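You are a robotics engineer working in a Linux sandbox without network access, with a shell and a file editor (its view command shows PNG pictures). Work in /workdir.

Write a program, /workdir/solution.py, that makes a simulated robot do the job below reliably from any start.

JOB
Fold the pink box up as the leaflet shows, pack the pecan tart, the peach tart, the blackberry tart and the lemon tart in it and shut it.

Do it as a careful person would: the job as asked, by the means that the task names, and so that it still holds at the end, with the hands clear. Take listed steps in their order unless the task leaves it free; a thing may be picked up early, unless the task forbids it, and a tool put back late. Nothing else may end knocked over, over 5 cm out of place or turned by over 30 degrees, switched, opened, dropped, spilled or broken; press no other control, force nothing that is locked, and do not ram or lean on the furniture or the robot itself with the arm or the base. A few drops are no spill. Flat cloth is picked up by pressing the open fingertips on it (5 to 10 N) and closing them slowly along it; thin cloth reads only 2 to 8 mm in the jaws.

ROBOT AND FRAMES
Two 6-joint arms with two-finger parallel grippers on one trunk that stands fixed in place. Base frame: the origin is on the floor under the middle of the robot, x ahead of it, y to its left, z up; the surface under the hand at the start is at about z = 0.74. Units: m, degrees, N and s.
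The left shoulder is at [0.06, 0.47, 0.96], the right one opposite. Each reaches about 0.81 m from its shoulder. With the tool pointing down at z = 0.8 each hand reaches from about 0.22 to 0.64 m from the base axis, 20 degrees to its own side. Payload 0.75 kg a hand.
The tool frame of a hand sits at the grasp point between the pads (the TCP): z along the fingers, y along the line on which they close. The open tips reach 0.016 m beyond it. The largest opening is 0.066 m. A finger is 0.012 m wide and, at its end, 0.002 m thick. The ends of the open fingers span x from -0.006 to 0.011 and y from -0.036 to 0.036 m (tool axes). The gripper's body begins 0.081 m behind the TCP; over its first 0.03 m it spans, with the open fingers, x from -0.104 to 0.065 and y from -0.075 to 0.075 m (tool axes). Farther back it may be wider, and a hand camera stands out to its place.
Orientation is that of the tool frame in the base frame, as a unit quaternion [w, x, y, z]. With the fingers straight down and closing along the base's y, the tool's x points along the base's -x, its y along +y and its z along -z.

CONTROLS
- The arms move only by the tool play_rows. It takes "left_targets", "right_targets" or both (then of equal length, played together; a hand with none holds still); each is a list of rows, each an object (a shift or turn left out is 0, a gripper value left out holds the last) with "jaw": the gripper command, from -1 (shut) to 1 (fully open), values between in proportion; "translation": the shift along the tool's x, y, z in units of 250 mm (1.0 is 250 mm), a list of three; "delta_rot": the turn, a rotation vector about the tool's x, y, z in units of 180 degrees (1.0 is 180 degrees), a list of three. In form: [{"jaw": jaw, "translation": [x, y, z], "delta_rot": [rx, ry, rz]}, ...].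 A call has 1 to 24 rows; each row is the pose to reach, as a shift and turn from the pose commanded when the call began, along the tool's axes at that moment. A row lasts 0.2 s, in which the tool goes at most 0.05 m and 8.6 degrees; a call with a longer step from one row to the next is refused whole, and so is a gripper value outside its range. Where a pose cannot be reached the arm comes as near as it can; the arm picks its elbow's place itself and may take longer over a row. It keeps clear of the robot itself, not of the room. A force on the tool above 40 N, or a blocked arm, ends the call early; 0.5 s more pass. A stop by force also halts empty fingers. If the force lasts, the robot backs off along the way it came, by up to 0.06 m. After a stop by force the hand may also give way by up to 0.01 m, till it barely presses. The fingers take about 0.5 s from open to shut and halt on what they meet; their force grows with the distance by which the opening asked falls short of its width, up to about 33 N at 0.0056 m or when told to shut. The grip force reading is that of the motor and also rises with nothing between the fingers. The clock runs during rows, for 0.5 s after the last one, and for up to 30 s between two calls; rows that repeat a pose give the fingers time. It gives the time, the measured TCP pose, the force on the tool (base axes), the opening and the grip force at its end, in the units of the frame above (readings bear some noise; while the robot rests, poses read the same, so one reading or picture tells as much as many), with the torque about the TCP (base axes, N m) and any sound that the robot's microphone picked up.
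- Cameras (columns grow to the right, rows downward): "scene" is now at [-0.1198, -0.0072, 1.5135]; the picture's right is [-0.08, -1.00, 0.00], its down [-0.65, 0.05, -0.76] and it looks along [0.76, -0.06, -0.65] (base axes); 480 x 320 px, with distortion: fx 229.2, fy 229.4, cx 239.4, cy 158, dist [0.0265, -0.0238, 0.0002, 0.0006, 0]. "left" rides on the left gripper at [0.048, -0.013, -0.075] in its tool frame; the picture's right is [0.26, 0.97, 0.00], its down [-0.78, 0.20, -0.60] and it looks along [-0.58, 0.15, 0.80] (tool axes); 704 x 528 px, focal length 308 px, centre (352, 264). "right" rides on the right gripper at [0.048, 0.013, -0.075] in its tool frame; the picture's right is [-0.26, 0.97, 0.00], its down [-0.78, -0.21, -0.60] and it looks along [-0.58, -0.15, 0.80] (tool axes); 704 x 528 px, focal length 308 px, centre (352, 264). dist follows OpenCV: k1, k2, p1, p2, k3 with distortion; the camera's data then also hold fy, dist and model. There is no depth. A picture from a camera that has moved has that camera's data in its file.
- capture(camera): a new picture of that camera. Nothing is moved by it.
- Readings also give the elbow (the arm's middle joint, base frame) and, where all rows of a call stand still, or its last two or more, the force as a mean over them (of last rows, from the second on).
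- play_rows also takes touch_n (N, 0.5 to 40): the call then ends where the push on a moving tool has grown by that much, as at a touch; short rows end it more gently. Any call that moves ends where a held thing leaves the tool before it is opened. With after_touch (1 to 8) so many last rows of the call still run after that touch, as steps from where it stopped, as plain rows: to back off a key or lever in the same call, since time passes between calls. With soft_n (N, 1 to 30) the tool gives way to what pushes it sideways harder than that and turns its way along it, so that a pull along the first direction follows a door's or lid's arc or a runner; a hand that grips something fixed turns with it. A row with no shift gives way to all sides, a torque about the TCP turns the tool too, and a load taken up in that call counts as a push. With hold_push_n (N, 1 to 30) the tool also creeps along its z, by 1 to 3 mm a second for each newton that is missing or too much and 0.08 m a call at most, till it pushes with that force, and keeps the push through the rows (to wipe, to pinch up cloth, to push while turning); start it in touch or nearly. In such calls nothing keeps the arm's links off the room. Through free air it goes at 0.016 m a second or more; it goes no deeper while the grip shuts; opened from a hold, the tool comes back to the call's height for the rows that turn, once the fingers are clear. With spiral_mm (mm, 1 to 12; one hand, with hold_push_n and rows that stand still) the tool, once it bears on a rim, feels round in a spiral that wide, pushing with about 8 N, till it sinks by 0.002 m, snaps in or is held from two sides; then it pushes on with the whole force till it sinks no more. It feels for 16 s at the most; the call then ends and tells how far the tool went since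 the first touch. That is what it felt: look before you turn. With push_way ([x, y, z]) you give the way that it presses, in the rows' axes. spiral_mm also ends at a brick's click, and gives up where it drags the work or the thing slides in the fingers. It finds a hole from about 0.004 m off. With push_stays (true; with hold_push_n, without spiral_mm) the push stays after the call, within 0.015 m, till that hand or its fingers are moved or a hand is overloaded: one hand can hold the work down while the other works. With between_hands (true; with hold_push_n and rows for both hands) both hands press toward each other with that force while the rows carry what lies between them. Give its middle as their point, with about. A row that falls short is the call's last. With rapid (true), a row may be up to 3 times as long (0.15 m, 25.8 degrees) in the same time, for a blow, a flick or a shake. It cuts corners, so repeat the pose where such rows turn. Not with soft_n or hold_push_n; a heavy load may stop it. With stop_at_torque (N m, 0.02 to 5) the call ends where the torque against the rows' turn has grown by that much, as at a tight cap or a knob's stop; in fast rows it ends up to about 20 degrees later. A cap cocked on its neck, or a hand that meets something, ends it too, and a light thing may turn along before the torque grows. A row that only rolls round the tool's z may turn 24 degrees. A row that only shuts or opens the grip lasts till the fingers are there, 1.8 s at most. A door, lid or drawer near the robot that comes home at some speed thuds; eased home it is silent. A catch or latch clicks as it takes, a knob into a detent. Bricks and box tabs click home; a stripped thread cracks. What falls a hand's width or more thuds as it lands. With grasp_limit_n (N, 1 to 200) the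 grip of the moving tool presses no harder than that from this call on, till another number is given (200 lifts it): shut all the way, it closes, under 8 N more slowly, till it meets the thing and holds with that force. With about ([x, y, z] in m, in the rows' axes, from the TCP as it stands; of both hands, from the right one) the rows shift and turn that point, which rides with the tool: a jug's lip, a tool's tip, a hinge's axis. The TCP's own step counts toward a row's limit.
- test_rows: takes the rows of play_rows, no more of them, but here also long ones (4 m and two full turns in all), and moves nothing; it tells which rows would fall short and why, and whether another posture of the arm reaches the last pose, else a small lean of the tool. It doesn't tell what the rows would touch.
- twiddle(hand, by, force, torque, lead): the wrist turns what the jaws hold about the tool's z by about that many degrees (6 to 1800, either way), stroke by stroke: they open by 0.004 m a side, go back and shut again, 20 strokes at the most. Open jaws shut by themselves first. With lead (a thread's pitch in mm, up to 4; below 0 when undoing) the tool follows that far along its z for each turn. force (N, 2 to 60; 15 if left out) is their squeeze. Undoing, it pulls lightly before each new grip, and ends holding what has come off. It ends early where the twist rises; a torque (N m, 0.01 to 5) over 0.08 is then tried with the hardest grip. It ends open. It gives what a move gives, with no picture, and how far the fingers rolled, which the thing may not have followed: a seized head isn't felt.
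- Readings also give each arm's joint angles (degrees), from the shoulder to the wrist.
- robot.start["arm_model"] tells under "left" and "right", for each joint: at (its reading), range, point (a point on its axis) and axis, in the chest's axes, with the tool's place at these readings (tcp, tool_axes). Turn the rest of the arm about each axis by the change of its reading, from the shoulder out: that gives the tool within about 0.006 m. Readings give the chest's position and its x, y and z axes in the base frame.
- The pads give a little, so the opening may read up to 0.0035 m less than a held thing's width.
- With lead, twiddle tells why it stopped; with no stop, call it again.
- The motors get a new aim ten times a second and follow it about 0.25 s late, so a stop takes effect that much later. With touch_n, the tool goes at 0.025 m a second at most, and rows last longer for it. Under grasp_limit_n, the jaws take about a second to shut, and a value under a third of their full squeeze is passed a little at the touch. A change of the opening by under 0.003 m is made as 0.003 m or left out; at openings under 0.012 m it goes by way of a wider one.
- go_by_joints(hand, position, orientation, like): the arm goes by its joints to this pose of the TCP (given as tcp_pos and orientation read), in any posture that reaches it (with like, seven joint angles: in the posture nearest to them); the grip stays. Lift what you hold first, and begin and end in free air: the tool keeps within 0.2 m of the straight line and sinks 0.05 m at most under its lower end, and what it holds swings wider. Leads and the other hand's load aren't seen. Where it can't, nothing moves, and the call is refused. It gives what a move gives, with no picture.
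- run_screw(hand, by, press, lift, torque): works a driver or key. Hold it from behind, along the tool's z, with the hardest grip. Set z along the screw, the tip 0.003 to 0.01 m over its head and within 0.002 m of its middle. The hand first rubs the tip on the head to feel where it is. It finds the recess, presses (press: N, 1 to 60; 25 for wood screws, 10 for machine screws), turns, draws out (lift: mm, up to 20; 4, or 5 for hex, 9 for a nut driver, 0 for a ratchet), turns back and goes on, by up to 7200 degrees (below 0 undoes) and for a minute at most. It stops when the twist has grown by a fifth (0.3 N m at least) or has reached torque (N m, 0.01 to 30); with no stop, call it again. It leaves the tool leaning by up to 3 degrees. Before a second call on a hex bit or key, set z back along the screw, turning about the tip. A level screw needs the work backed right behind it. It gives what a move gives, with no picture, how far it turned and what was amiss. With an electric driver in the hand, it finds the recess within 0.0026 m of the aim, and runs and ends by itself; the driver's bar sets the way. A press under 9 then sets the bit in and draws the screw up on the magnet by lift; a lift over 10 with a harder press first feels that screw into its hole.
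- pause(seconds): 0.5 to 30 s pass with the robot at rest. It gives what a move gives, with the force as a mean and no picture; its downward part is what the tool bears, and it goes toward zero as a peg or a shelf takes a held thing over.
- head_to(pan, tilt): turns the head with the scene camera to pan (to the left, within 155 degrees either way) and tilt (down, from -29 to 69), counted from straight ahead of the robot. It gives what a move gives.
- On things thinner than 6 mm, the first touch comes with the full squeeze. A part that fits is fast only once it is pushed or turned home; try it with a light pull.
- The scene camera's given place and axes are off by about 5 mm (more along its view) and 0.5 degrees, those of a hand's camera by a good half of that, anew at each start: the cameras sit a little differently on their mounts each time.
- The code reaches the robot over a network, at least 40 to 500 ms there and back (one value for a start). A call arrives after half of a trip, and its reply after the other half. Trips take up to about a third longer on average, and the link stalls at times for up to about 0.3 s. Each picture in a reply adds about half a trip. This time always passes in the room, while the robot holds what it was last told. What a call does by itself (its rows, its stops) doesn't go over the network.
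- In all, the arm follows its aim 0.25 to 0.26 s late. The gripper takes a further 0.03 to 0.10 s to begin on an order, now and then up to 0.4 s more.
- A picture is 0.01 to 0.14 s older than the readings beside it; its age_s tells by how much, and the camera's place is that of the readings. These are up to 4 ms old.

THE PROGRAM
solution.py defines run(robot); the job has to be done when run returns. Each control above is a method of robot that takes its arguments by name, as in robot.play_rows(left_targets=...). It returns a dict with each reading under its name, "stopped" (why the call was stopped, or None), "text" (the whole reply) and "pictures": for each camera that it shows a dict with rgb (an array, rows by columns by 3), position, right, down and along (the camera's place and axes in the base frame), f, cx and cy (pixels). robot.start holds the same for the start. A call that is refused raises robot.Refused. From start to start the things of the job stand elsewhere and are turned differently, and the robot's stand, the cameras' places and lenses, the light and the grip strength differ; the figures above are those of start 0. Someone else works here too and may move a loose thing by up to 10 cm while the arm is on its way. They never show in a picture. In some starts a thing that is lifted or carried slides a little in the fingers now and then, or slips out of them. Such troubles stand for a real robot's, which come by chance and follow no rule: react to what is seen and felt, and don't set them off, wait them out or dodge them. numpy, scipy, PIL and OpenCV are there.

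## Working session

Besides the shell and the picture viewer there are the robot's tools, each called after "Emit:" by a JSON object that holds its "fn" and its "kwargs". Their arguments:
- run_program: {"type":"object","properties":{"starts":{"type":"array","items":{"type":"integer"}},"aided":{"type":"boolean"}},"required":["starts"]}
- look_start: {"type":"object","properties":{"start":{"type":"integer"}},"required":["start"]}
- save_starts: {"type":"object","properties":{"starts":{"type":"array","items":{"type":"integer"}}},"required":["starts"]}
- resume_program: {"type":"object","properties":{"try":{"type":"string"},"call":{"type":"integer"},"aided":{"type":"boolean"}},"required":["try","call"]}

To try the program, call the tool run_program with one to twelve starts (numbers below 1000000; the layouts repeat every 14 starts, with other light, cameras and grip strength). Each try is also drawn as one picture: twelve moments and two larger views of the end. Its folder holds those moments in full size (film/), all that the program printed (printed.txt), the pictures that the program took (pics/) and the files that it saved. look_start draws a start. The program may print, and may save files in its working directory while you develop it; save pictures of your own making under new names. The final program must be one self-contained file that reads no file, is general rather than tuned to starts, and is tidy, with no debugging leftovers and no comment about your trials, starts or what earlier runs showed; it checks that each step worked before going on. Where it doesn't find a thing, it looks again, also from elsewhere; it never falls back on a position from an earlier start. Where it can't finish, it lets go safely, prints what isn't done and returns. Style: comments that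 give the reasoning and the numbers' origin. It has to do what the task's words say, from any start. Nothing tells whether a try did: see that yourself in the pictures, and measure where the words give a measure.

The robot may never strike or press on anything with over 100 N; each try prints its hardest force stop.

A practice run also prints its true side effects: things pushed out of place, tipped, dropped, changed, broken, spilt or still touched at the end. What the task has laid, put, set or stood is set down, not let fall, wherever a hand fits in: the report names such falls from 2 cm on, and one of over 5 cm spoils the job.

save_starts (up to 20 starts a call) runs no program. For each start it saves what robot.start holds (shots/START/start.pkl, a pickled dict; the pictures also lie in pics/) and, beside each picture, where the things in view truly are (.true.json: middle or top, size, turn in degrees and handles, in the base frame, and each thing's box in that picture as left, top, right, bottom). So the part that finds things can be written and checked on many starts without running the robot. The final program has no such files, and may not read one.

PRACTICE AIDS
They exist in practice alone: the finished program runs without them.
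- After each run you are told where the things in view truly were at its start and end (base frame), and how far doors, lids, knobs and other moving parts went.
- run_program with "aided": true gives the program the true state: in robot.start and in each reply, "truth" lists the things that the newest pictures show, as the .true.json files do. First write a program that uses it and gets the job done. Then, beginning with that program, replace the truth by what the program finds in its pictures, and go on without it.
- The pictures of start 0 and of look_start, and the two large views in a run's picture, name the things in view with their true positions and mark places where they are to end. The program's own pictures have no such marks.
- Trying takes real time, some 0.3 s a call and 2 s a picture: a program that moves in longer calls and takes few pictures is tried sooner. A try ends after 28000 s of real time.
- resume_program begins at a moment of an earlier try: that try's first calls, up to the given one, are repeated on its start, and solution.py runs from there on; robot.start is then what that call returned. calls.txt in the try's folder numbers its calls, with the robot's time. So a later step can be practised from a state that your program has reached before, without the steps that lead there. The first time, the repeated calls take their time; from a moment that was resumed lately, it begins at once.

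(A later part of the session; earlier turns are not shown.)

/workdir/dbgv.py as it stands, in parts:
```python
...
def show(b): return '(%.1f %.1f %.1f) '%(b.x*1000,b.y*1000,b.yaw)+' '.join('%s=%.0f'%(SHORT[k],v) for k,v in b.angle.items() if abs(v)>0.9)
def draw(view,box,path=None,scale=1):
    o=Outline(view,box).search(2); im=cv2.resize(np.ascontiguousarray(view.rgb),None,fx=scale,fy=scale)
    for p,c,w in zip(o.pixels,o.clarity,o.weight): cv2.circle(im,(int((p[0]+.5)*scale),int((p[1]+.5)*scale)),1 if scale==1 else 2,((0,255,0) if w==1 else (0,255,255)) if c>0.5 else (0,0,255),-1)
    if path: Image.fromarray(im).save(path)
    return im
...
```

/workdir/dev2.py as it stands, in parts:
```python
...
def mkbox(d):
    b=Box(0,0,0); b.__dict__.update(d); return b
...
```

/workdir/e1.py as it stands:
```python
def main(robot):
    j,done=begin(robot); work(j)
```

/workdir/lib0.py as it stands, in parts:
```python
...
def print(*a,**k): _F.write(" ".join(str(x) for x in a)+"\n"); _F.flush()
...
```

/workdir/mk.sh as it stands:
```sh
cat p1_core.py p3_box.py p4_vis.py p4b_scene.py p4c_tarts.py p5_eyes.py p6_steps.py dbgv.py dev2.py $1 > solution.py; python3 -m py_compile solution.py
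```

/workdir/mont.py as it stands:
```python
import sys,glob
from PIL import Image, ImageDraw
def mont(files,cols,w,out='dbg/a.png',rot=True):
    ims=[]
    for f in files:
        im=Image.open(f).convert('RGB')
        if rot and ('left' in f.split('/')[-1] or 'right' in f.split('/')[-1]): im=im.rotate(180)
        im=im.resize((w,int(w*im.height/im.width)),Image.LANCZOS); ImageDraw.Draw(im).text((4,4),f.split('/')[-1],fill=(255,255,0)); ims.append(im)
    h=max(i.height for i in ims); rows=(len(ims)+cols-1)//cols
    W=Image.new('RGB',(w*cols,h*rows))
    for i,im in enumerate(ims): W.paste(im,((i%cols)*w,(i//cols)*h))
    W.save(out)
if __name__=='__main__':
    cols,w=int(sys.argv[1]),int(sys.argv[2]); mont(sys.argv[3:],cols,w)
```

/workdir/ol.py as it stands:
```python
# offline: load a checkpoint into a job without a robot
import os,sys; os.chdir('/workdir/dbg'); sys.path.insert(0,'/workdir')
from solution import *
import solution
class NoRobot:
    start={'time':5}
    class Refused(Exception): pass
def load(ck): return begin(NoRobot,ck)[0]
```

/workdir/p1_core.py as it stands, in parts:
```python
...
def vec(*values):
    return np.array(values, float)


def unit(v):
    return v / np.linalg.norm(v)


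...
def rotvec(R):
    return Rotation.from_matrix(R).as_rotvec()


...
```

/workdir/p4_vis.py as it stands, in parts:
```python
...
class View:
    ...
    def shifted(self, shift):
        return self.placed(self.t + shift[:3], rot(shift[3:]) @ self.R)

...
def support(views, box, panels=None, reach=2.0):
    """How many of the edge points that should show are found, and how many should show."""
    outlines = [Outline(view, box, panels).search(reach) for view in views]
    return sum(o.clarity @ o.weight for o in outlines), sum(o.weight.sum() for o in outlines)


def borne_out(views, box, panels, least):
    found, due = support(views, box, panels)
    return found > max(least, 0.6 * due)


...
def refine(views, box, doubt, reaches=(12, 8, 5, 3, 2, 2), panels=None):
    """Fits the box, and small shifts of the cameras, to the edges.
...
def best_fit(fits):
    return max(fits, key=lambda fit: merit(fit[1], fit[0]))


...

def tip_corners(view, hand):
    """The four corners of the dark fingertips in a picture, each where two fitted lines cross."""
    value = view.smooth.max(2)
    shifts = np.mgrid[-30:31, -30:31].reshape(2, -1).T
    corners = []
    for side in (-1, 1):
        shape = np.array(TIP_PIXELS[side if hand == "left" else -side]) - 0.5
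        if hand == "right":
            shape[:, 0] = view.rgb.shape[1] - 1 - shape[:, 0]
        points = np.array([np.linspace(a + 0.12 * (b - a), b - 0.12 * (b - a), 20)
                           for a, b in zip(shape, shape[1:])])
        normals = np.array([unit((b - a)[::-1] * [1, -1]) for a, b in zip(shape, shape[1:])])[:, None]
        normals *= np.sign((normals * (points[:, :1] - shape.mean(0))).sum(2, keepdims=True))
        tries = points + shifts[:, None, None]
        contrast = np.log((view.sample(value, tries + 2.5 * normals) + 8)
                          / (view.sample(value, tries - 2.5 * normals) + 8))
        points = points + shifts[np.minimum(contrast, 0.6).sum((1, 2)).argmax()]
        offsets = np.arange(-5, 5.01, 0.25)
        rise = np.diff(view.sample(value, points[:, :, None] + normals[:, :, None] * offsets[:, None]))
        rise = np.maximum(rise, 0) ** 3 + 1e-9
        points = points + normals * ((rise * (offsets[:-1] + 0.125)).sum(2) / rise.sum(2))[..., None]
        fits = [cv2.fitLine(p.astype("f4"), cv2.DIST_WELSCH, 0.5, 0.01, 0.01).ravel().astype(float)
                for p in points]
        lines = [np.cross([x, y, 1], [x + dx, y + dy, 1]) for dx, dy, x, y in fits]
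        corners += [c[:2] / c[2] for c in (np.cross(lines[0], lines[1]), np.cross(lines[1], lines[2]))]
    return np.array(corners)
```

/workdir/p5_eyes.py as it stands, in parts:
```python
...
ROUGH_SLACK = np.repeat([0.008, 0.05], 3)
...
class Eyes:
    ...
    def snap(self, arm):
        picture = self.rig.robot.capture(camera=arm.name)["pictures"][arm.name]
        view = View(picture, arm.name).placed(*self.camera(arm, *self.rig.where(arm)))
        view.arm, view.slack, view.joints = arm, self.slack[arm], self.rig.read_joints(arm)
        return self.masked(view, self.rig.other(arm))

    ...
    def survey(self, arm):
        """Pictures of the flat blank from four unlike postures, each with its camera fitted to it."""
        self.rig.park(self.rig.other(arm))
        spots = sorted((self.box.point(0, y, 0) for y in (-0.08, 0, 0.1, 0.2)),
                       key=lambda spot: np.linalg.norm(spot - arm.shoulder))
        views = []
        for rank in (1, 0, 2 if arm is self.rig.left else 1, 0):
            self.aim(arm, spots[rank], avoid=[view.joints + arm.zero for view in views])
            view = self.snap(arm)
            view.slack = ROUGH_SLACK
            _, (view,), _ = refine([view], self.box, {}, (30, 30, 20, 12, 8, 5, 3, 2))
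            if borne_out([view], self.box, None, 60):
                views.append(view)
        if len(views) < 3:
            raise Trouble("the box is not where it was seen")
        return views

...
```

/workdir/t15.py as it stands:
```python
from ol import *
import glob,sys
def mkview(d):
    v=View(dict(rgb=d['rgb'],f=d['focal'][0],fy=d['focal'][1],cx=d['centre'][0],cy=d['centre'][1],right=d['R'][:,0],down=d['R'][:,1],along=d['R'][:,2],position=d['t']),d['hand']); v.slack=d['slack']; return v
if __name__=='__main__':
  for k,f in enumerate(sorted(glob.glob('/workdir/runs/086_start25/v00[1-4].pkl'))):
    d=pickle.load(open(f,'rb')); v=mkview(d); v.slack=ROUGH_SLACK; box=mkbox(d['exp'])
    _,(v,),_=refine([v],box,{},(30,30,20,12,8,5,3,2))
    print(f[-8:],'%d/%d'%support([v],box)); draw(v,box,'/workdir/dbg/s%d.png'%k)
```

Emit:
{"fn": "run_program", "kwargs": {"starts": [28,30,32,34,38,43,47,49], "aided": true}}

```text
start 28: the program ran to its end; ended at 1745 s after 870 calls; force stops 0; side effects: pecan tart was let fall 4 cm into its place; picture: runs/088_start28/film.png
truly, at the start (base frame, m): pink box middle [0.462, 0.066, 0.741], turned 5.0 degrees; pecan tart middle [0.445, -0.363, 0.755], turned 66.0 degrees; pink box inside top [0.462, 0.068, 0.743], turned 5.0 degrees; peach tart middle [0.479, -0.288, 0.755], turned 103.0 degrees; blackberry tart middle [0.363, -0.325, 0.755], turned 140.0 degrees; lemon tart middle [0.397, -0.251, 0.755], turned 177.0 degrees; pink box left side middle [0.361, 0.057, 0.741], turned to -0.0 degrees (shut 90.0, open 0.0); pink box left front ear middle [0.37, -0.05, 0.741], turned to -0.0 degrees (shut 90.0, open 0.0); pink box left back ear middle [0.351, 0.164, 0.741], turned to 0.0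 degrees (shut 90.0, open 0.0); pink box front wall middle [0.472, -0.041, 0.741], turned to -0.0 degrees (shut 90.0, open 0.0); small baking sheet middle [0.421, -0.307, 0.744], turned 66.0 degrees; pink box wall top middle [0.474, -0.07, 0.741], turned to -0.0 degrees (shut 90.0, open 0.0); pink box back wall middle [0.453, 0.173, 0.741], turned to -0.0 degrees (shut 90.0, open 0.0); pink box inner wall middle [0.477, -0.098, 0.741], turned to 0.0 degrees (shut 90.0, open 0.0); pink box right side middle [0.564, 0.075, 0.741], turned to -0.0 degrees (shut 90.0, open 0.0); pink box right front ear middle [0.573, -0.032, 0.741], turned to -0.0 degrees (shut 90.0, open 0.0)
truly, at the end (base frame, m): pink box middle [0.421, -0.102, 0.741], turned -4.0 degrees; pecan tart middle [0.456, -0.16, 0.766], turned 51.0 degrees; pink box inside top [0.421, -0.101, 0.743], turned -4.0 degrees; peach tart middle [0.386, -0.131, 0.754], turned 113.0 degrees; blackberry tart middle [0.394, -0.067, 0.754], turned 8.0 degrees; lemon tart middle [0.454, -0.07, 0.754], turned -86.0 degrees; small baking sheet middle [0.421, -0.307, 0.744], turned 66.0 degrees; pink box wall top middle [0.416, -0.181, 0.793], turned to 80.3 degrees (shut 90.0, open 0.0); pink box left front ear middle [0.369, -0.177, 0.768], turned to 89.6 degrees (shut 90.0, open 0.0); pink box front wall middle [0.416, -0.184, 0.767], turned to 89.5 degrees (shut 90.0, open 0.0); pink box inner wall middle [0.417, -0.177, 0.768], turned to 98.8 degrees (shut 90.0, open 0.0); pink box lid flap middle [0.44, 0.189, 0.773], turned to 68.8 degrees (shut 90.0, open 0.0); pink box right front ear middle [0.464, -0.183, 0.768], turned to 89.7 degrees (shut 90.0, open 0.0); pink box left lid wing middle [0.362, 0.113, 0.769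], turned to 88.9 degrees (shut 90.0, open 0.0); pink box left side middle [0.344, -0.097, 0.767], turned to 88.7 degrees (shut 90.0, open 0.0); pink box lid middle [0.435, 0.106, 0.75], turned to -2.0 degrees (shut 90.0, open 0.0)
truly, parts that move: pink box left side turns from 90 (shut) to 0 (open) degrees: -0 at the start, -0 to 142.2 on the way, 88.7 at the end; pink box left front ear turns from 90 (shut) to 0 (open) degrees: -0 at the start, -16.5 to 144 on the way, 89.6 at the end; pink box left back ear turns from 90 (shut) to 0 (open) degrees: 0 at the start, -16.5 to 154.1 on the way, 86.7 at the end; pink box front wall turns from 90 (shut) to 0 (open) degrees: -0 at the start, -0 to 90.7 on the way, 89.5 at the end; pink box wall top turns from 90 (shut) to 0 (open) degrees: -0 at the start, -0 to 98 on the way, 80.3 at the end; pink box back wall turns from 90 (shut) to 0 (open) degrees: -0 at the start, -0.1 to 84.3 on the way, 4.9 at the end; pink box inner wall turns from 90 (shut) to 0 (open) degrees: 0 at the start, 0 to 111.7 on the way, 98.8 at the end; pink box right side turns from 90 (shut) to 0 (open) degrees: -0 at the start, -0 to 141.8 on the way, 88.7 at the end

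start 30: the program ran to its end; ended at 1346 s after 647 calls; force stops 0; side effects: none; picture: runs/088_start30/film.png
truly, at the start (base frame, m): pink box middle [0.366, 0.053, 0.741], turned -15.0 degrees; pecan tart middle [0.363, -0.354, 0.755], turned -2.0 degrees; pink box inside top [0.366, 0.055, 0.743], turned -15.0 degrees; peach tart middle [0.445, -0.356, 0.755], turned 35.0 degrees; blackberry tart middle [0.365, -0.264, 0.755], turned 72.0 degrees; lemon tart middle [0.447, -0.266, 0.755], turned 109.0 degrees; pink box front wall middle [0.338, -0.05, 0.741], turned to -0.0 degrees (shut 90.0, open 0.0); pink box wall top middle [0.33, -0.078, 0.741], turned to -0.0 degrees (shut 90.0, open 0.0); pink box inner wall middle [0.323, -0.106, 0.741], turned to 0.0 degrees (shut 90.0, open 0.0); pink box right front ear middle [0.436, -0.077, 0.741], turned to -0.0 degrees (shut 90.0, open 0.0); pink box left front ear middle [0.239, -0.024, 0.741], turned to -0.0 degrees (shut 90.0, open 0.0); pink box right side middle [0.464, 0.027, 0.741], turned to -0.0 degrees (shut 90.0, open 0.0); pink box left side middle [0.267, 0.08, 0.741], turned to -0.0 degrees (shut 90.0, open 0.0); small baking sheet middle [0.405, -0.31, 0.744], turned -2.0 degrees; pink box back wall middle [0.394, 0.157, 0.741], turned to -0.0 degrees (shut 90.0, open 0.0); pink box right back ear middle [0.492, 0.13, 0.741], turned to 0.0 degrees (shut 90.0, open 0.0)
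truly, at the end (base frame, m): pink box middle [0.417, -0.044, 0.741], turned 0.0 degrees; pecan tart middle [0.389, -0.014, 0.754], turned 138.0 degrees; peach tart middle [0.452, -0.009, 0.754], turned 51.0 degrees; blackberry tart middle [0.445, -0.075, 0.754], turned 170.0 degrees; small baking sheet middle [0.405, -0.31, 0.744], turned -2.0 degrees; pink box wall top middle [0.417, -0.122, 0.793], turned to 81.3 degrees (shut 90.0, open 0.0); pink box front wall middle [0.417, -0.126, 0.767], turned to 89.5 degrees (shut 90.0, open 0.0); pink box inner wall middle [0.417, -0.119, 0.768], turned to 97.8 degrees (shut 90.0, open 0.0); pink box lid flap middle [0.417, -0.114, 0.77], turned to 86.8 degrees (shut 90.0, open 0.0)
truly, parts that move: pink box front wall turns from 90 (shut) to 0 (open) degrees: -0 at the start, -0 to 90.4 on the way, 89.5 at the end; pink box wall top turns from 90 (shut) to 0 (open) degrees: -0 at the start, -0.1 to 97.6 on the way, 81.3 at the end; pink box inner wall turns from 90 (shut) to 0 (open) degrees: 0 at the start, 0 to 111.6 on the way, 97.8 at the end; pink box right front ear turns from 90 (shut) to 0 (open) degrees: -0 at the start, -9 to 168.7 on the way, 89.6 at the end; pink box left front ear turns from 90 (shut) to 0 (open) degrees: -0 at the start, -23.5 to 145.9 on the way, 89.6 at the end; pink box right side turns from 90 (shut) to 0 (open) degrees: -0 at the start, -0 to 139 on the way, 89.5 at the end; pink box left side turns from 90 (shut) to 0 (open) degrees: -0 at the start, -0 to 144.8 on the way, 89.5 at the end; pink box back wall turns from 90 (shut) to 0 (open) degrees: -0 at the start, -0.8 to 90.5 on the way, 87.5 at the end

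start 32: the program ran to its end; ended at 233 s after 99 calls; force stops 0; side effects: none; picture: runs/088_start32/film.png
truly, at the start (base frame, m): pink box middle [0.392, 0.07, 0.741], turned -31.0 degrees; pecan tart middle [0.587, -0.27, 0.755], turned 166.0 degrees; pink box inside top [0.393, 0.072, 0.743], turned -31.0 degrees; peach tart middle [0.508, -0.251, 0.755], turned -157.0 degrees; blackberry tart middle [0.566, -0.358, 0.755], turned -120.0 degrees; lemon tart middle [0.486, -0.338, 0.755], turned -83.0 degrees; small baking sheet middle [0.537, -0.304, 0.744], turned 166.0 degrees; pink box front wall middle [0.337, -0.022, 0.741], turned to -0.0 degrees (shut 90.0, open 0.0); pink box wall top middle [0.322, -0.046, 0.741], turned to -0.0 degrees (shut 90.0, open 0.0); pink box left side middle [0.305, 0.123, 0.741], turned to -0.0 degrees (shut 90.0, open 0.0); pink box left front ear middle [0.249, 0.031, 0.741], turned to -0.0 degrees (shut 90.0, open 0.0); pink box inner wall middle [0.307, -0.071, 0.741], turned to 0.0 degrees (shut 90.0, open 0.0); pink box right side middle [0.48, 0.017, 0.741], turned to -0.0 degrees (shut 90.0, open 0.0); pink box right front ear middle [0.424, -0.075, 0.741], turned to -0.0 degrees (shut 90.0, open 0.0); pink box back wall middle [0.448, 0.162, 0.741], turned to -0.0 degrees (shut 90.0, open 0.0); pink box left back ear middle [0.36, 0.214, 0.741], turned to 0.0 degrees (shut 90.0, open 0.0)
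truly, at the end (base frame, m): pink box middle [0.392, 0.07, 0.741], turned -31.0 degrees; pecan tart middle [0.587, -0.27, 0.755], turned 166.0 degrees; pink box inside top [0.393, 0.072, 0.743], turned -31.0 degrees; peach tart middle [0.508, -0.251, 0.755], turned -157.0 degrees; blackberry tart middle [0.566, -0.358, 0.755], turned -120.0 degrees; lemon tart middle [0.486, -0.338, 0.755], turned -83.0 degrees; pink box left lid wing middle [0.424, 0.299, 0.741], turned to 0.0 degrees (shut 90.0, open 0.0); pink box left back ear middle [0.36, 0.214, 0.741], turned to 0.0 degrees (shut 90.0, open 0.0); pink box lid flap middle [0.551, 0.332, 0.741], turned to 0.0 degrees (shut 90.0, open 0.0); small baking sheet middle [0.537, -0.304, 0.744], turned 166.0 degrees; pink box lid middle [0.501, 0.249, 0.741], turned to 0.0 degrees (shut 90.0, open 0.0); pink box back wall middle [0.448, 0.162, 0.741], turned to -0.0 degrees (shut 90.0, open 0.0); pink box left side middle [0.305, 0.123, 0.741], turned to -0.0 degrees (shut 90.0, open 0.0); pink box right lid wing middle [0.581, 0.204, 0.741], turned to 0.0 degrees (shut 90.0, open 0.0)
truly, parts that move: pink box front wall turns from 90 (shut) to 0 (open) degrees: -0 at the start, -0 to -0 on the way, -0 at the end; pink box wall top turns from 90 (shut) to 0 (open) degrees: -0 at the start, -0 to -0 on the way, -0 at the end; pink box left side turns from 90 (shut) to 0 (open) degrees: -0 at the start, -0 to -0 on the way, -0 at the end; pink box left front ear turns from 90 (shut) to 0 (open) degrees: -0 at the start, -0 to -0 on the way, -0 at the end; pink box inner wall turns from 90 (shut) to 0 (open) degrees: 0 at the start, 0 to 0 on the way, 0 at the end; pink box right side turns from 90 (shut) to 0 (open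) degrees: -0 at the start, -0 to -0 on the way, -0 at the end; pink box right front ear turns from 90 (shut) to 0 (open) degrees: -0 at the start, -0 to -0 on the way, -0 at the end; pink box back wall turns from 90 (shut) to 0 (open) degrees: -0 at the start, -0 to -0 on the way, -0 at the end

start 34: the program ran to its end; ended at 1431 s after 599 calls; force stops 0; side effects: tart was dropped, not set down; pecan tart was let fall 6 cm into its place; picture: runs/088_start34/film.png
truly, at the start (base frame, m): pink box middle [0.468, 0.008, 0.741], turned 6.0 degrees; pecan tart middle [0.444, -0.359, 0.755], turned 104.0 degrees; pink box inside top [0.467, 0.01, 0.743], turned 6.0 degrees; peach tart middle [0.425, -0.279, 0.755], turned 141.0 degrees; blackberry tart middle [0.357, -0.38, 0.755], turned 178.0 degrees; lemon tart middle [0.337, -0.3, 0.755], turned -145.0 degrees; pink box left side middle [0.366, -0.003, 0.741], turned to -0.0 degrees (shut 90.0, open 0.0); pink box left back ear middle [0.355, 0.103, 0.741], turned to 0.0 degrees (shut 90.0, open 0.0); pink box left front ear middle [0.378, -0.11, 0.741], turned to -0.0 degrees (shut 90.0, open 0.0); pink box back wall middle [0.456, 0.115, 0.741], turned to -0.0 degrees (shut 90.0, open 0.0); pink box front wall middle [0.479, -0.098, 0.741], turned to -0.0 degrees (shut 90.0, open 0.0); pink box wall top middle [0.482, -0.127, 0.741], turned to -0.0 degrees (shut 90.0, open 0.0); pink box left lid wing middle [0.354, 0.21, 0.741], turned to 0.0 degrees (shut 90.0, open 0.0); pink box inner wall middle [0.485, -0.155, 0.741], turned to 0.0 degrees (shut 90.0, open 0.0); pink box right side middle [0.569, 0.019, 0.741], turned to -0.0 degrees (shut 90.0, open 0.0); pink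 box lid middle [0.445, 0.216, 0.741], turned to 0.0 degrees (shut 90.0, open 0.0)
truly, at the end (base frame, m): pink box middle [0.423, -0.044, 0.741], turned 1.0 degrees; pecan tart middle [0.394, -0.011, 0.754], turned 59.0 degrees; peach tart middle [0.453, -0.013, 0.754], turned 141.0 degrees; lemon tart middle [0.454, -0.073, 0.754], turned -41.0 degrees; small baking sheet middle [0.391, -0.33, 0.744], turned 104.0 degrees; pink box wall top middle [0.424, -0.123, 0.793], turned to 80.9 degrees (shut 90.0, open 0.0); pink box front wall middle [0.424, -0.126, 0.767], turned to 89.5 degrees (shut 90.0, open 0.0); pink box inner wall middle [0.424, -0.119, 0.768], turned to 98.2 degrees (shut 90.0, open 0.0); pink box lid flap middle [0.424, -0.115, 0.765], turned to 87.4 degrees (shut 90.0, open 0.0); spindle holder middle [0.45, 0.77, 0.769], turned -90.0 degrees
truly, parts that move: pink box left side turns from 90 (shut) to 0 (open) degrees: -0 at the start, -0 to 145.5 on the way, 89.5 at the end; pink box left back ear turns from 90 (shut) to 0 (open) degrees: 0 at the start, -24.4 to 144.3 on the way, 89.6 at the end; pink box left front ear turns from 90 (shut) to 0 (open) degrees: -0 at the start, -24.4 to 138.3 on the way, 89.6 at the end; pink box back wall turns from 90 (shut) to 0 (open) degrees: -0 at the start, -0.8 to 90.5 on the way, 89.6 at the end; pink box front wall turns from 90 (shut) to 0 (open) degrees: -0 at the start, -0 to 90.8 on the way, 89.5 at the end; pink box wall top turns from 90 (shut) to 0 (open) degrees: -0 at the start, -0.1 to 98 on the way, 80.9 at the end; pink box left lid wing turns from 90 (shut) to 0 (open) degrees: 0 at the start, 0 to 158.6 on the way, 91.1 at the end; pink box inner wall turns from 90 (shut)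 to 0 (open) degrees: 0 at the start, -0.1 to 111.8 on the way, 98.2 at the end

start 38: the program ran to its end; ended at 1213 s after 545 calls; force stops 0; side effects: none; picture: runs/088_start38/film.png
truly, at the start (base frame, m): pink box middle [0.419, 0.103, 0.741], turned 18.0 degrees; pecan tart middle [0.498, -0.234, 0.755], turned -151.0 degrees; pink box inside top [0.418, 0.104, 0.743], turned 18.0 degrees; peach tart middle [0.427, -0.274, 0.755], turned -114.0 degrees; blackberry tart middle [0.542, -0.313, 0.755], turned -77.0 degrees; lemon tart middle [0.471, -0.353, 0.755], turned -40.0 degrees; pink box left front ear middle [0.356, -0.032, 0.741], turned to -0.0 degrees (shut 90.0, open 0.0); pink box left side middle [0.322, 0.07, 0.741], turned to -0.0 degrees (shut 90.0, open 0.0); pink box front wall middle [0.452, 0.001, 0.741], turned to -0.0 degrees (shut 90.0, open 0.0); pink box wall top middle [0.461, -0.027, 0.741], turned to -0.0 degrees (shut 90.0, open 0.0); pink box left back ear middle [0.288, 0.172, 0.741], turned to 0.0 degrees (shut 90.0, open 0.0); pink box inner wall middle [0.47, -0.054, 0.741], turned to -0.0 degrees (shut 90.0, open 0.0); pink box back wall middle [0.385, 0.204, 0.741], turned to -0.0 degrees (shut 90.0, open 0.0); small baking sheet middle [0.484, -0.293, 0.744], turned -151.0 degrees; pink box right front ear middle [0.549, 0.033, 0.741], turned to -0.0 degrees (shut 90.0, open 0.0); pink box right side middle [0.516, 0.135, 0.741], turned to -0.0 degrees (shut 90.0, open 0.0)
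truly, at the end (base frame, m): pink box middle [0.422, -0.038, 0.741], turned 0.0 degrees; pecan tart middle [0.391, -0.005, 0.754], turned 0.0 degrees; peach tart middle [0.454, -0.007, 0.754], turned 64.0 degrees; lemon tart middle [0.458, -0.072, 0.754], turned 78.0 degrees; small baking sheet middle [0.484, -0.293, 0.744], turned -151.0 degrees; pink box wall top middle [0.422, -0.116, 0.793], turned to 80.3 degrees (shut 90.0, open 0.0); pink box front wall middle [0.422, -0.119, 0.767], turned to 89.5 degrees (shut 90.0, open 0.0); pink box inner wall middle [0.422, -0.112, 0.768], turned to 98.7 degrees (shut 90.0, open 0.0); pink box lid flap middle [0.422, -0.109, 0.765], turned to 87.3 degrees (shut 90.0, open 0.0)
truly, parts that move: pink box left front ear turns from 90 (shut) to 0 (open) degrees: -0 at the start, -24.4 to 141.4 on the way, 89.6 at the end; pink box left side turns from 90 (shut) to 0 (open) degrees: -0 at the start, -0 to 147.4 on the way, 89.5 at the end; pink box front wall turns from 90 (shut) to 0 (open) degrees: -0 at the start, -0 to 90.7 on the way, 89.5 at the end; pink box wall top turns from 90 (shut) to 0 (open) degrees: -0 at the start, -0.1 to 98.5 on the way, 80.3 at the end; pink box left back ear turns from 90 (shut) to 0 (open) degrees: 0 at the start, -24.6 to 148.8 on the way, 89.6 at the end; pink box inner wall turns from 90 (shut) to 0 (open) degrees: -0 at the start, -0 to 112.9 on the way, 98.7 at the end; pink box back wall turns from 90 (shut) to 0 (open) degrees: -0 at the start, -0.5 to 90.5 on the way, 89.6 at the end; pink box right front ear turns from 90 (shut) to 0 (open) degrees: -0 at the start, -15.4 to 166.6 on the way, 89.6 at the end

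start 43: the program ran to its end; ended at 1540 s after 649 calls; force stops 0; side effects: none; picture: runs/088_start43/film.png
truly, at the start (base frame, m): pink box middle [0.434, 0.19, 0.741], turned -159.0 degrees; pecan tart middle [0.645, -0.215, 0.755], turned -143.0 degrees; pink box inside top [0.435, 0.189, 0.743], turned -159.0 degrees; peach tart middle [0.58, -0.264, 0.755], turned -106.0 degrees; blackberry tart middle [0.699, -0.287, 0.755], turned -69.0 degrees; lemon tart middle [0.634, -0.336, 0.755], turned -32.0 degrees; pink box right side middle [0.339, 0.153, 0.741], turned to -0.0 degrees (shut 90.0, open 0.0); pink box right back ear middle [0.378, 0.054, 0.741], turned to 0.0 degrees (shut 90.0, open 0.0); pink box right lid wing middle [0.426, -0.041, 0.741], turned to 0.0 degrees (shut 90.0, open 0.0); pink box right front ear middle [0.3, 0.253, 0.741], turned to -0.0 degrees (shut 90.0, open 0.0); pink box lid flap middle [0.546, -0.095, 0.741], turned to 0.0 degrees (shut 90.0, open 0.0); pink box back wall middle [0.473, 0.091, 0.741], turned to -0.0 degrees (shut 90.0, open 0.0); pink box lid middle [0.511, -0.004, 0.741], turned to 0.0 degrees (shut 90.0, open 0.0); pink box front wall middle [0.395, 0.29, 0.741], turned to -0.0 degrees (shut 90.0, open 0.0); small baking sheet middle [0.639, -0.275, 0.744], turned -143.0 degrees; pink box wall top middle [0.384, 0.317, 0.741], turned to -0.0 degrees (shut 90.0, open 0.0)
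truly, at the end (base frame, m): pink box middle [0.419, -0.039, 0.741], turned 1.0 degrees; pecan tart middle [0.453, -0.004, 0.754], turned -129.0 degrees; pink box inside top [0.419, -0.037, 0.743], turned 1.0 degrees; peach tart middle [0.386, -0.004, 0.754], turned 26.0 degrees; blackberry tart middle [0.444, -0.067, 0.754], turned -133.0 degrees; pink box wall top middle [0.42, -0.117, 0.793], turned to 80.0 degrees (shut 90.0, open 0.0); pink box front wall middle [0.42, -0.12, 0.767], turned to 89.5 degrees (shut 90.0, open 0.0); pink box inner wall middle [0.42, -0.113, 0.768], turned to 99.1 degrees (shut 90.0, open 0.0); pink box lid flap middle [0.42, -0.11, 0.765], turned to 88.1 degrees (shut 90.0, open 0.0); small baking sheet middle [0.639, -0.275, 0.744], turned -143.0 degrees
truly, parts that move: pink box right side turns from 90 (shut) to 0 (open) degrees: -0 at the start, -0 to 143.7 on the way, 89.5 at the end; pink box right back ear turns from 90 (shut) to 0 (open) degrees: 0 at the start, -21.4 to 143.7 on the way, 89.8 at the end; pink box right lid wing turns from 90 (shut) to 0 (open) degrees: 0 at the start, 0 to 157.4 on the way, 88.4 at the end; pink box right front ear turns from 90 (shut) to 0 (open) degrees: -0 at the start, -21.5 to 171.7 on the way, 89.9 at the end; pink box lid flap turns from 90 (shut) to 0 (open) degrees: 0 at the start, 0 to 120 on the way, 88.1 at the end; pink box back wall turns from 90 (shut) to 0 (open) degrees: -0 at the start, -0.8 to 90.5 on the way, 90.3 at the end; pink box lid turns from 90 (shut) to 0 (open) degrees: 0 at the start, -1.7 to 92.2 on the way, 92.2 at the end; pink box front wall turns from 90 (shut) to 0 (open) degrees: -0 at the start, -0 to 90.4 on the way, 89.5 at the end

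start 47: the program ran to its end; ended at 1352 s after 544 calls; force stops 1, the hardest at 40 N; side effects: tart was dropped, not set down; pecan tart was let fall 5 cm into its place; picture: runs/088_start47/film.png
truly, at the start (base frame, m): pink box middle [0.477, 0.072, 0.741], turned -9.0 degrees; pecan tart middle [0.458, -0.381, 0.755], turned 41.0 degrees; pink box inside top [0.478, 0.074, 0.743], turned -9.0 degrees; peach tart middle [0.52, -0.328, 0.755], turned 78.0 degrees; blackberry tart middle [0.399, -0.313, 0.755], turned 115.0 degrees; lemon tart middle [0.461, -0.26, 0.755], turned 152.0 degrees; small baking sheet middle [0.459, -0.32, 0.744], turned 41.0 degrees; pink box left front ear middle [0.36, -0.018, 0.741], turned to -0.0 degrees (shut 90.0, open 0.0); pink box left side middle [0.376, 0.088, 0.741], turned to -0.0 degrees (shut 90.0, open 0.0); pink box front wall middle [0.461, -0.034, 0.741], turned to -0.0 degrees (shut 90.0, open 0.0); pink box wall top middle [0.456, -0.062, 0.741], turned to -0.0 degrees (shut 90.0, open 0.0); pink box inner wall middle [0.452, -0.09, 0.741], turned to 0.0 degrees (shut 90.0, open 0.0); pink box left back ear middle [0.393, 0.194, 0.741], turned to 0.0 degrees (shut 90.0, open 0.0); pink box back wall middle [0.494, 0.178, 0.741], turned to -0.0 degrees (shut 90.0, open 0.0); pink box right front ear middle [0.561, -0.05, 0.741], turned to -0.0 degrees (shut 90.0, open 0.0); pink box right side middle [0.578, 0.056, 0.741], turned to -0.0 degrees (shut 90.0, open 0.0)
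truly, at the end (base frame, m): pink box middle [0.421, -0.04, 0.741], turned 0.0 degrees; pecan tart middle [0.385, -0.005, 0.754], turned 176.0 degrees; peach tart middle [0.449, -0.008, 0.754], turned 92.0 degrees; blackberry tart middle [0.449, -0.067, 0.754], turned -143.0 degrees; small baking sheet middle [0.459, -0.32, 0.744], turned 41.0 degrees; pink box wall top middle [0.421, -0.118, 0.793], turned to 80.0 degrees (shut 90.0, open 0.0); pink box front wall middle [0.421, -0.122, 0.767], turned to 89.5 degrees (shut 90.0, open 0.0); pink box inner wall middle [0.421, -0.115, 0.768], turned to 99.1 degrees (shut 90.0, open 0.0); pink box lid flap middle [0.421, -0.11, 0.765], turned to 86.3 degrees (shut 90.0, open 0.0)
truly, parts that move: pink box left front ear turns from 90 (shut) to 0 (open) degrees: -0 at the start, -17.4 to 144.3 on the way, 89.6 at the end; pink box left side turns from 90 (shut) to 0 (open) degrees: -0 at the start, -0 to 144.6 on the way, 89.6 at the end; pink box front wall turns from 90 (shut) to 0 (open) degrees: -0 at the start, -0 to 90.5 on the way, 89.5 at the end; pink box wall top turns from 90 (shut) to 0 (open) degrees: -0 at the start, -0.1 to 98.5 on the way, 80 at the end; pink box inner wall turns from 90 (shut) to 0 (open) degrees: 0 at the start, -0.1 to 110.8 on the way, 99.1 at the end; pink box left back ear turns from 90 (shut) to 0 (open) degrees: 0 at the start, -17.7 to 153.1 on the way, 89.5 at the end; pink box back wall turns from 90 (shut) to 0 (open) degrees: -0 at the start, -0.4 to 90.5 on the way, 88.8 at the end; pink box right front ear turns from 90 (shut) to 0 (open) degrees: -0 at the start, -22.5 to 151 on the way, 89.6 at the end

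start 49: the program ran to its end; ended at 1374 s after 634 calls; force stops 0; side effects: tart was dropped, not set down; pecan tart was let fall 5 cm into its place; picture: runs/088_start49/film.png
truly, at the start (base frame, m): pink box middle [0.421, 0.044, 0.741], turned 46.0 degrees; pecan tart middle [0.345, -0.341, 0.755], turned -8.0 degrees; pink box inside top [0.42, 0.046, 0.743], turned 46.0 degrees; peach tart middle [0.426, -0.352, 0.755], turned 29.0 degrees; blackberry tart middle [0.357, -0.252, 0.755], turned 66.0 degrees; lemon tart middle [0.438, -0.263, 0.755], turned 103.0 degrees; pink box left side middle [0.35, -0.029, 0.741], turned to 0.0 degrees (shut 90.0, open 0.0); small baking sheet middle [0.392, -0.302, 0.744], turned -8.0 degrees; pink box left back ear middle [0.273, 0.045, 0.741], turned to 0.0 degrees (shut 90.0, open 0.0); pink box back wall middle [0.344, 0.119, 0.741], turned to -0.0 degrees (shut 90.0, open 0.0); pink box left front ear middle [0.428, -0.104, 0.741], turned to -0.0 degrees (shut 90.0, open 0.0); pink box front wall middle [0.498, -0.03, 0.741], turned to -0.0 degrees (shut 90.0, open 0.0); pink box right side middle [0.492, 0.118, 0.741], turned to -0.0 degrees (shut 90.0, open 0.0); pink box left lid wing middle [0.204, 0.125, 0.741], turned to 0.0 degrees (shut 90.0, open 0.0); pink box right back ear middle [0.415, 0.192, 0.741], turned to 0.0 degrees (shut 90.0, open 0.0); pink box lid middle [0.27, 0.189, 0.741], turned to -0.0 degrees (shut 90.0, open 0.0)
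truly, at the end (base frame, m): pink box middle [0.419, -0.039, 0.741], turned 2.0 degrees; pecan tart middle [0.385, -0.007, 0.754], turned 67.0 degrees; peach tart middle [0.449, -0.005, 0.754], turned -137.0 degrees; blackberry tart middle [0.449, -0.067, 0.754], turned 171.0 degrees; small baking sheet middle [0.392, -0.302, 0.744], turned -8.0 degrees; pink box wall top middle [0.422, -0.118, 0.793], turned to 81.0 degrees (shut 90.0, open 0.0); pink box front wall middle [0.422, -0.121, 0.767], turned to 89.5 degrees (shut 90.0, open 0.0); pink box inner wall middle [0.421, -0.114, 0.768], turned to 98.1 degrees (shut 90.0, open 0.0); pink box lid flap middle [0.421, -0.11, 0.765], turned to 87.1 degrees (shut 90.0, open 0.0)
truly, parts that move: pink box left side turns from 90 (shut) to 0 (open) degrees: 0 at the start, 0 to 143.3 on the way, 89.5 at the end; pink box left back ear turns from 90 (shut) to 0 (open) degrees: 0 at the start, -18.9 to 144.7 on the way, 89.6 at the end; pink box back wall turns from 90 (shut) to 0 (open) degrees: -0 at the start, -0.7 to 90.5 on the way, 89.4 at the end; pink box left front ear turns from 90 (shut) to 0 (open) degrees: -0 at the start, -18.9 to 146.5 on the way, 89.6 at the end; pink box front wall turns from 90 (shut) to 0 (open) degrees: -0 at the start, -0 to 90.8 on the way, 89.5 at the end; pink box right side turns from 90 (shut) to 0 (open) degrees: -0 at the start, -0 to 144.2 on the way, 89.5 at the end; pink box left lid wing turns from 90 (shut) to 0 (open) degrees: 0 at the start, 0 to 157.7 on the way, 88.9 at the end; pink box right back ear turns from 90 (shut) to 0 (open) degrees: 0 at the start, -21.8 to 146 on the way, 89.6 at the end
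```

```bash
cd /workdir; for d in runs/088_*; do echo "== $d took=$(grep -c ' took ' $d/log.txt)"; grep -E "TROUBLE|GAVE|Error|File|INJECT" $d/log.txt | sed -E 's/, None//g; s/@ attempt/@/' | cut -c1-215 | head -12; done; head -8 runs/088_start32/log.txt | cut -c1-200
```

```text
== runs/088_start28 took=12
INJECT shift #27 step 1 (494.0 89.5 5.0)  from (465.0 62.7 4.7) 
INJECT shift #331 step 6 (466.9 32.7 -2.6)  from (441.2 17.0 1.9) 
INJECT drop #426 at [438. -70. 807.] [('pecan', [0.423, -0.099, 0.766], 78), ('peach', [0.479, -0.288, 0.755], 0), ('black', [0.363, -0.325, 0.755], 0), ('lemon', [0.397, -0.251, 0.755], 0)]
INJECT shift #433 step 8 (377.5 23.6 -8.4)  from (418.9 -42.8 0.4) 
INJECT drop #456 at [412.  52. 769.] [('pecan', [0.422, -0.099, 0.766], 78), ('peach', [0.41, 0.052, 0.773], 58), ('black', [0.363, -0.325, 0.755], 0), ('lemon', [0.397, -0.251, 0.755], 0)]
TROUBLE #471 : the box is not as it should be @ pack look
TROUBLE #813 : a tart is nowhere to be seen @ pack
TROUBLE #840 : a tart is nowhere to be seen @ pack
TROUBLE #867 : a tart is nowhere to be seen @ pack
GAVE UP pack the tarts
== runs/088_start30 took=7
INJECT shift #33 step 1 (483.6 217.0 -14.2)  from (426.9 203.2 -16.6) 
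TROUBLE #44 : the box is not as it should be @ raise_sides prise straddle look
INJECT shift #222 step 3 (479.3 77.9 5.1)  from (434.8 39.6 0.1) 
TROUBLE #231 : the box is not as it should be @ lock_front roll_front hold_side grip approach look
INJECT shift #460 step 7 (384.5 105.5 7.9)  from (436.0 36.4 0.6) 
TROUBLE #472 : the box is not as it should be @ prop_lid carry grip approach look
INJECT drop #513 at [ 372. -351.  813.] [('pecan', [0.363, -0.355, 0.755], 0), ('peach', [0.445, -0.356, 0.755], 0), ('black', [0.365, -0.264, 0.755], 0), ('lemon', [0.447, -0.266, 0.755], 0)]
INJECT drop #528 at [ 368. -329.  810.] [('pecan', [0.366, -0.348, 0.755], 0), ('peach', [0.445, -0.356, 0.755], 0), ('black', [0.365, -0.264, 0.755], 0), ('lemon', [0.447, -0.266, 0.755], 0)]
== runs/088_start32 took=0
TROUBLE #23 : the box is not where it was seen @ get_bearings calibrate survey
TROUBLE #47 : the box is not where it was seen @ get_bearings calibrate survey
TROUBLE #71 : the box is not where it was seen @ get_bearings calibrate survey
TROUBLE #95 : the box is not where it was seen @ get_bearings calibrate survey
GAVE UP find the things
== runs/088_start34 took=5
INJECT shift #46 step 1 (453.4 147.6 7.8)  from (431.2 188.0 4.4) 
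TROUBLE #55 : the box is not as it should be @ raise_sides prise straddle look
INJECT shift #187 step 2 (389.8 232.1 -0.4)  from (458.5 207.5 9.4) 
TROUBLE #196 : the box is not as it should be @ turn_in_front_ears carry grip approach look
INJECT drop #481 at [382.  -9. 782.] [('pecan', [0.392, -0.009, 0.754], 0), ('peach', [0.425, -0.279, 0.755], 0), ('black', [0.357, -0.38, 0.755], 0), ('lemon', [0.337, -0.3, 0.755], 0)]
INJECT shift #503 step 8 (395.3 7.8 -2.0)  from (417.0 -39.6 0.3) 
TROUBLE #524 : the box is not as it should be @ pack look
INJECT drop #550 at [ 335. -297.  790.] [('pecan', [0.392, -0.009, 0.754], 0), ('peach', [0.451, -0.011, 0.754], 0), ('black', [0.391, -0.068, 0.754], 0), ('lemon', [0.343, -0.295, 0.755], 0)]
== runs/088_start38 took=4
INJECT shift #28 step 1 (428.1 32.3 20.4)  from (418.3 98.5 18.0) 
TROUBLE #37 : the box is not as it should be @ raise_sides prise straddle drag approach look
INJECT shift #166 step 2 (439.3 232.6 27.7)  from (434.8 192.1 24.0) 
INJECT shift #391 step 7 (485.4 -46.5 9.1)  from (427.4 24.6 6.0) 
TROUBLE #402 : the box is not as it should be @ prop_lid carry grip approach look
INJECT drop #478 at [450.  -7. 758.] [('pecan', [0.387, -0.004, 0.754], 0), ('peach', [0.45, -0.004, 0.754], 0), ('black', [0.542, -0.313, 0.755], 0), ('lemon', [0.471, -0.353, 0.755], 0)]
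INJECT drop #479 at [453.  -5. 816.] [('pecan', [0.387, -0.004, 0.754], 0), ('peach', [0.45, -0.004, 0.754], 0), ('black', [0.542, -0.313, 0.755], 0), ('lemon', [0.471, -0.353, 0.755], 0)]
== runs/088_start43 took=6
INJECT shift #39 step 1 (512.6 198.4 -160.3)  from (435.5 190.3 -158.5) 
TROUBLE #49 : the box is not as it should be @ raise_sides prise straddle look
INJECT shift #456 step 8 (462.3 41.3 3.8)  from (421.2 -37.0 0.8) 
TROUBLE #477 : the box is not as it should be @ pack look
INJECT drop #546 at [ 634. -339.  814.] [('pecan', [0.454, -0.002, 0.754], 0), ('peach', [0.387, -0.002, 0.754], 0), ('black', [0.446, -0.064, 0.754], 0), ('lemon', [0.633, -0.337, 0.755], 0)]
INJECT drop #573 at [ 477. -149.  810.] [('pecan', [0.454, -0.002, 0.754], 0), ('peach', [0.387, -0.002, 0.754], 0), ('black', [0.446, -0.064, 0.754], 0), ('lemon', [0.45, -0.14, 0.763], 51)]
INJECT shift #601 step 9 (384.2 21.3 -3.0)  from (417.8 -40.7 0.9) 
TROUBLE #609 : the box is not as it should be @ shut look
== runs/088_start47 took=4
INJECT shift #43 step 1 (404.4 98.6 -3.7)  from (432.5 194.5 -9.0) 
TROUBLE #53 : the box is not as it should be @ raise_sides prise straddle look
INJECT shift #283 step 5 (441.7 6.9 1.9)  from (436.6 41.0 0.8) 
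INJECT shift #412 step 7 (374.7 15.9 7.1)  from (434.7 33.3 5.9) 
TROUBLE #423 : the box is not as it should be @ prop_lid carry grip approach look
INJECT drop #465 at [387. -10. 782.] [('pecan', [0.383, -0.002, 0.754], 0), ('peach', [0.52, -0.328, 0.755], 0), ('black', [0.399, -0.313, 0.755], 0), ('lemon', [0.461, -0.26, 0.755], 0)]
== runs/088_start49 took=5
INJECT shift #34 step 1 (442.1 106.4 46.9)  from (419.9 181.3 47.6) 
TROUBLE #43 : the box is not as it should be @ raise_sides prise straddle drag approach look
TROUBLE #163 : the box is not as it should be @ raise_sides stand_up look
INJECT shift #313 step 5 (463.8 41.2 0.1)  from (431.6 38.1 1.2) 
INJECT shift #372 step 6 (396.4 112.6 16.0)  from (424.7 37.4 6.8) 
TROUBLE #381 : the box is not as it should be @ fold_lid_flaps prise straddle look
INJECT drop #532 at [389.  -9. 807.] [('pecan', [0.381, -0.024, 0.754], 0), ('peach', [0.426, -0.352, 0.755], 0), ('black', [0.357, -0.252, 0.755], 0), ('lemon', [0.438, -0.263, 0.755], 0)]
INJECT drop #547 at [389. -13. 773.] [('pecan', [0.384, -0.006, 0.754], 0), ('peach', [0.426, -0.352, 0.755], 0), ('black', [0.357, -0.252, 0.755], 0), ('lemon', [0.438, -0.263, 0.755], 0)]
seed 79391
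scores 4.102515 1.8914286 1.1777009 [0.66  0.236 0.74 ] [ 0.544 -0.308  0.74 ]
TROUBLE #23 : the box is not where it was seen @ get_bearings calibrate survey
#24 state  (392.0 70.0 -31.0) 
   anchor 26 left [1.4 1.  3.1]
   anchor 27 right [-0.9 -0.8  1.7]
scores 4.097941 1.8987408 1.1853225 [0.66  0.236 0.74 ] [ 0.544 -0.308  0.74 ]
TROUBLE #47 : the box is not where it was seen @ get_bearings calibrate survey
```

```bash
cd /workdir && cat > t16.py <<'E'
from t15 import *
for k,f in enumerate(sorted(glob.glob('/workdir/runs/088_start32/v00[1-8].pkl'))):
    d=pickle.load(open(f,'rb')); v=mkview(d); v.slack=ROUGH_SLACK; box=mkbox(d['exp'])
    _,(w,),_=refine([v],box,{},(30,30,20,12,8,5,3,2))
    print(f[-8:],'%d/%d'%support([w],box),((w.t-v.t)*1000).round(),np.degrees(rotvec(w.R@v.R.T)).round(1),show(box),show(mkbox(d['truth']))); draw(w,box,'/workdir/dbg/s%d.png'%k)
E
python3 t16.py; python3 mont.py 3 520 dbg/s4.png dbg/s5.png dbg/s6.png dbg/s7.png dbg/s0.png runs/088_start32/c005_over.png
```

```text
v001.pkl 191/192 [10. -3.  4.] [ 0.2 -0.  -0.3] (404.0 68.0 -31.0)  (392.0 70.0 -31.0) 
v002.pkl 171/171 [10. -4.  6.] [ 0.5 -0.   0. ] (404.0 68.0 -31.0)  (392.0 70.0 -31.0) 
v003.pkl 173/191 [12. -1.  6.] [ 0.3 -0.6 -0.2] (404.0 68.0 -31.0)  (392.0 70.0 -31.0) 
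v004.pkl 244/245 [11. -2.  4.] [ 0.5 -0.1 -0.3] (404.0 68.0 -31.0)  (392.0 70.0 -31.0) 
v005.pkl 193/214 [  6.   4. -14.] [-3.5 -6.   5. ] (404.0 68.0 -31.0)  (392.0 70.0 -31.0) 
v006.pkl 23/182 [ 1. -0. -1.] [ 0.4 -1.   1.6] (404.0 68.0 -31.0)  (392.0 70.0 -31.0) 
v007.pkl 26/166 [3. 3. 8.] [ 3.1 -0.4 -4.2] (404.0 68.0 -31.0)  (392.0 70.0 -31.0) 
v008.pkl 21/177 [ 1.  1. -3.] [-0.  -1.4  0.6] (404.0 68.0 -31.0)  (392.0 70.0 -31.0) 
```

View /workdir/dbg/a.png

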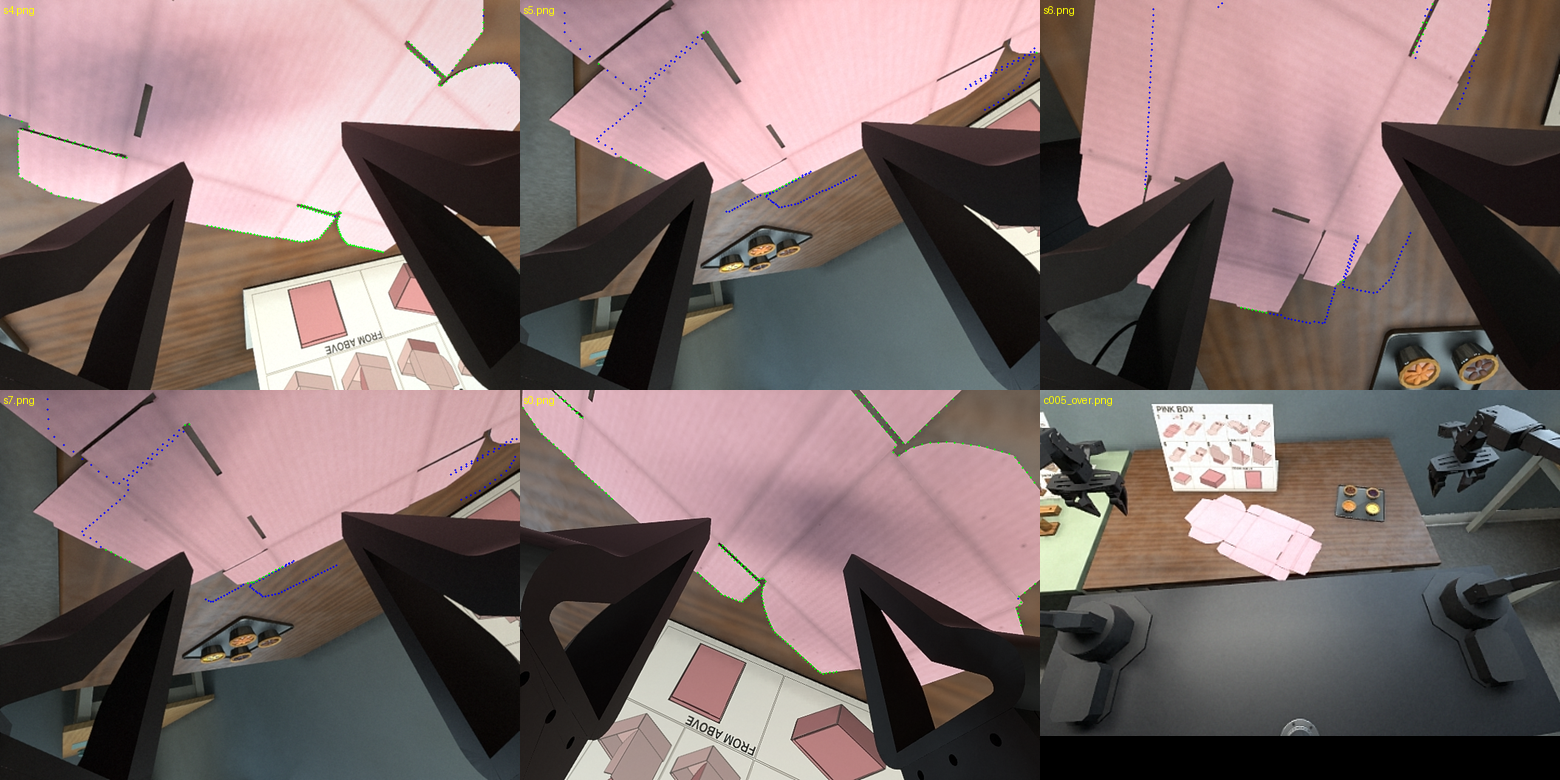

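```bash
cd /workdir && python3 - <<'E'
s=open('p4_vis.py').read()
s=s.replace('''def tip_corners(view, hand):''','''def fit_camera(view, box):
    """The view moved to where it was taken from, which may be 12 degrees from where that is read."""
    fits = []
    for spin in sorted(product((0, -0.1, 0.1), repeat=3), key=np.linalg.norm):
        fits.append(refine([view.shifted(vec(0, 0, 0, *spin))], box, {}, (30, 30, 20, 12, 8, 5, 3, 3, 2, 2)))
        if borne_out(fits[-1][1], box, None, 100, 0.88):
            break
    return best_fit(fits)[1][0]


def tip_corners(view, hand):''')
s=s.replace('''def borne_out(views, box, panels, least):
    found, due = support(views, box, panels)
    return found > max(least, 0.6 * due)''','''def borne_out(views, box, panels, least, share=0.6):
    found, due = support(views, box, panels)
    return found > max(least, share * due)''')
open('p4_vis.py','w').write(s)
s=open('p5_eyes.py').read()
s=s.replace('''            view = self.snap(arm)
            view.slack = ROUGH_SLACK
            _, (view,), _ = refine([view], self.box, {}, (30, 30, 20, 12, 8, 5, 3, 2))
''','''            view = self.snap(arm)
            view.slack = ROUGH_SLACK
            view = fit_camera(view, self.box)
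''')
open('p5_eyes.py','w').write(s)
E
sh mk.sh e1.py; cat > t16.py <<'E'
from t15 import *
import time
rng=np.random.default_rng(0)
for k,f in enumerate(sorted(glob.glob('/workdir/runs/088_start32/v00[5-8].pkl'))):
    d=pickle.load(open(f,'rb')); v=mkview(d); v.slack=ROUGH_SLACK; box=mkbox(d['exp']); t=time.time()
    w=fit_camera(v,box)
    print(f[-8:],'%d/%d'%support([w],box),((w.t-v.t)*1000).round(),np.degrees(rotvec(w.R@v.R.T)).round(1),'%.1fs'%(time.time()-t))
bad=0;n=0;T=0
fs=sorted(glob.glob('/workdir/runs/08[67]_*/v00[1-8].pkl'))
for f in fs[::2]:
    d=pickle.load(open(f,'rb')); v=mkview(d); v.slack=ROUGH_SLACK; box=mkbox(d['exp'])
    w=fit_camera(v,box); s0=support([w],box)
    u=w.shifted(np.r_[0.014*unit(rng.normal(size=3)),np.radians(11)*unit(rng.normal(size=3))]); t=time.time(); x=fit_camera(u,box); T+=time.time()-t
    e=np.degrees(np.linalg.norm(rotvec(x.R@w.R.T))); n+=1
    if e>1.0: bad+=1; print(f[14:],'%d/%d'%s0,'%d/%d'%support([x],box),'%.1f'%e,'off0 %.1f'%np.degrees(np.linalg.norm(rotvec(v.R@w.R.T))))
print(bad,n,T/n)
E
python3 t16.py
```

```text
v005.pkl 193/214 [  6.   4. -14.] [-3.5 -6.   5. ] 0.0s
v006.pkl 173/197 [ 5.  2. -4.] [-2.6 -5.4  5.2] 0.1s
v007.pkl 156/166 [ -4.   4. -10.] [-3.  -5.7  5.3] 0.1s
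v008.pkl 177/197 [ 5.  2. -4.] [-2.7 -5.6  5.2] 0.6s
0 68 0.15368253343245564
```

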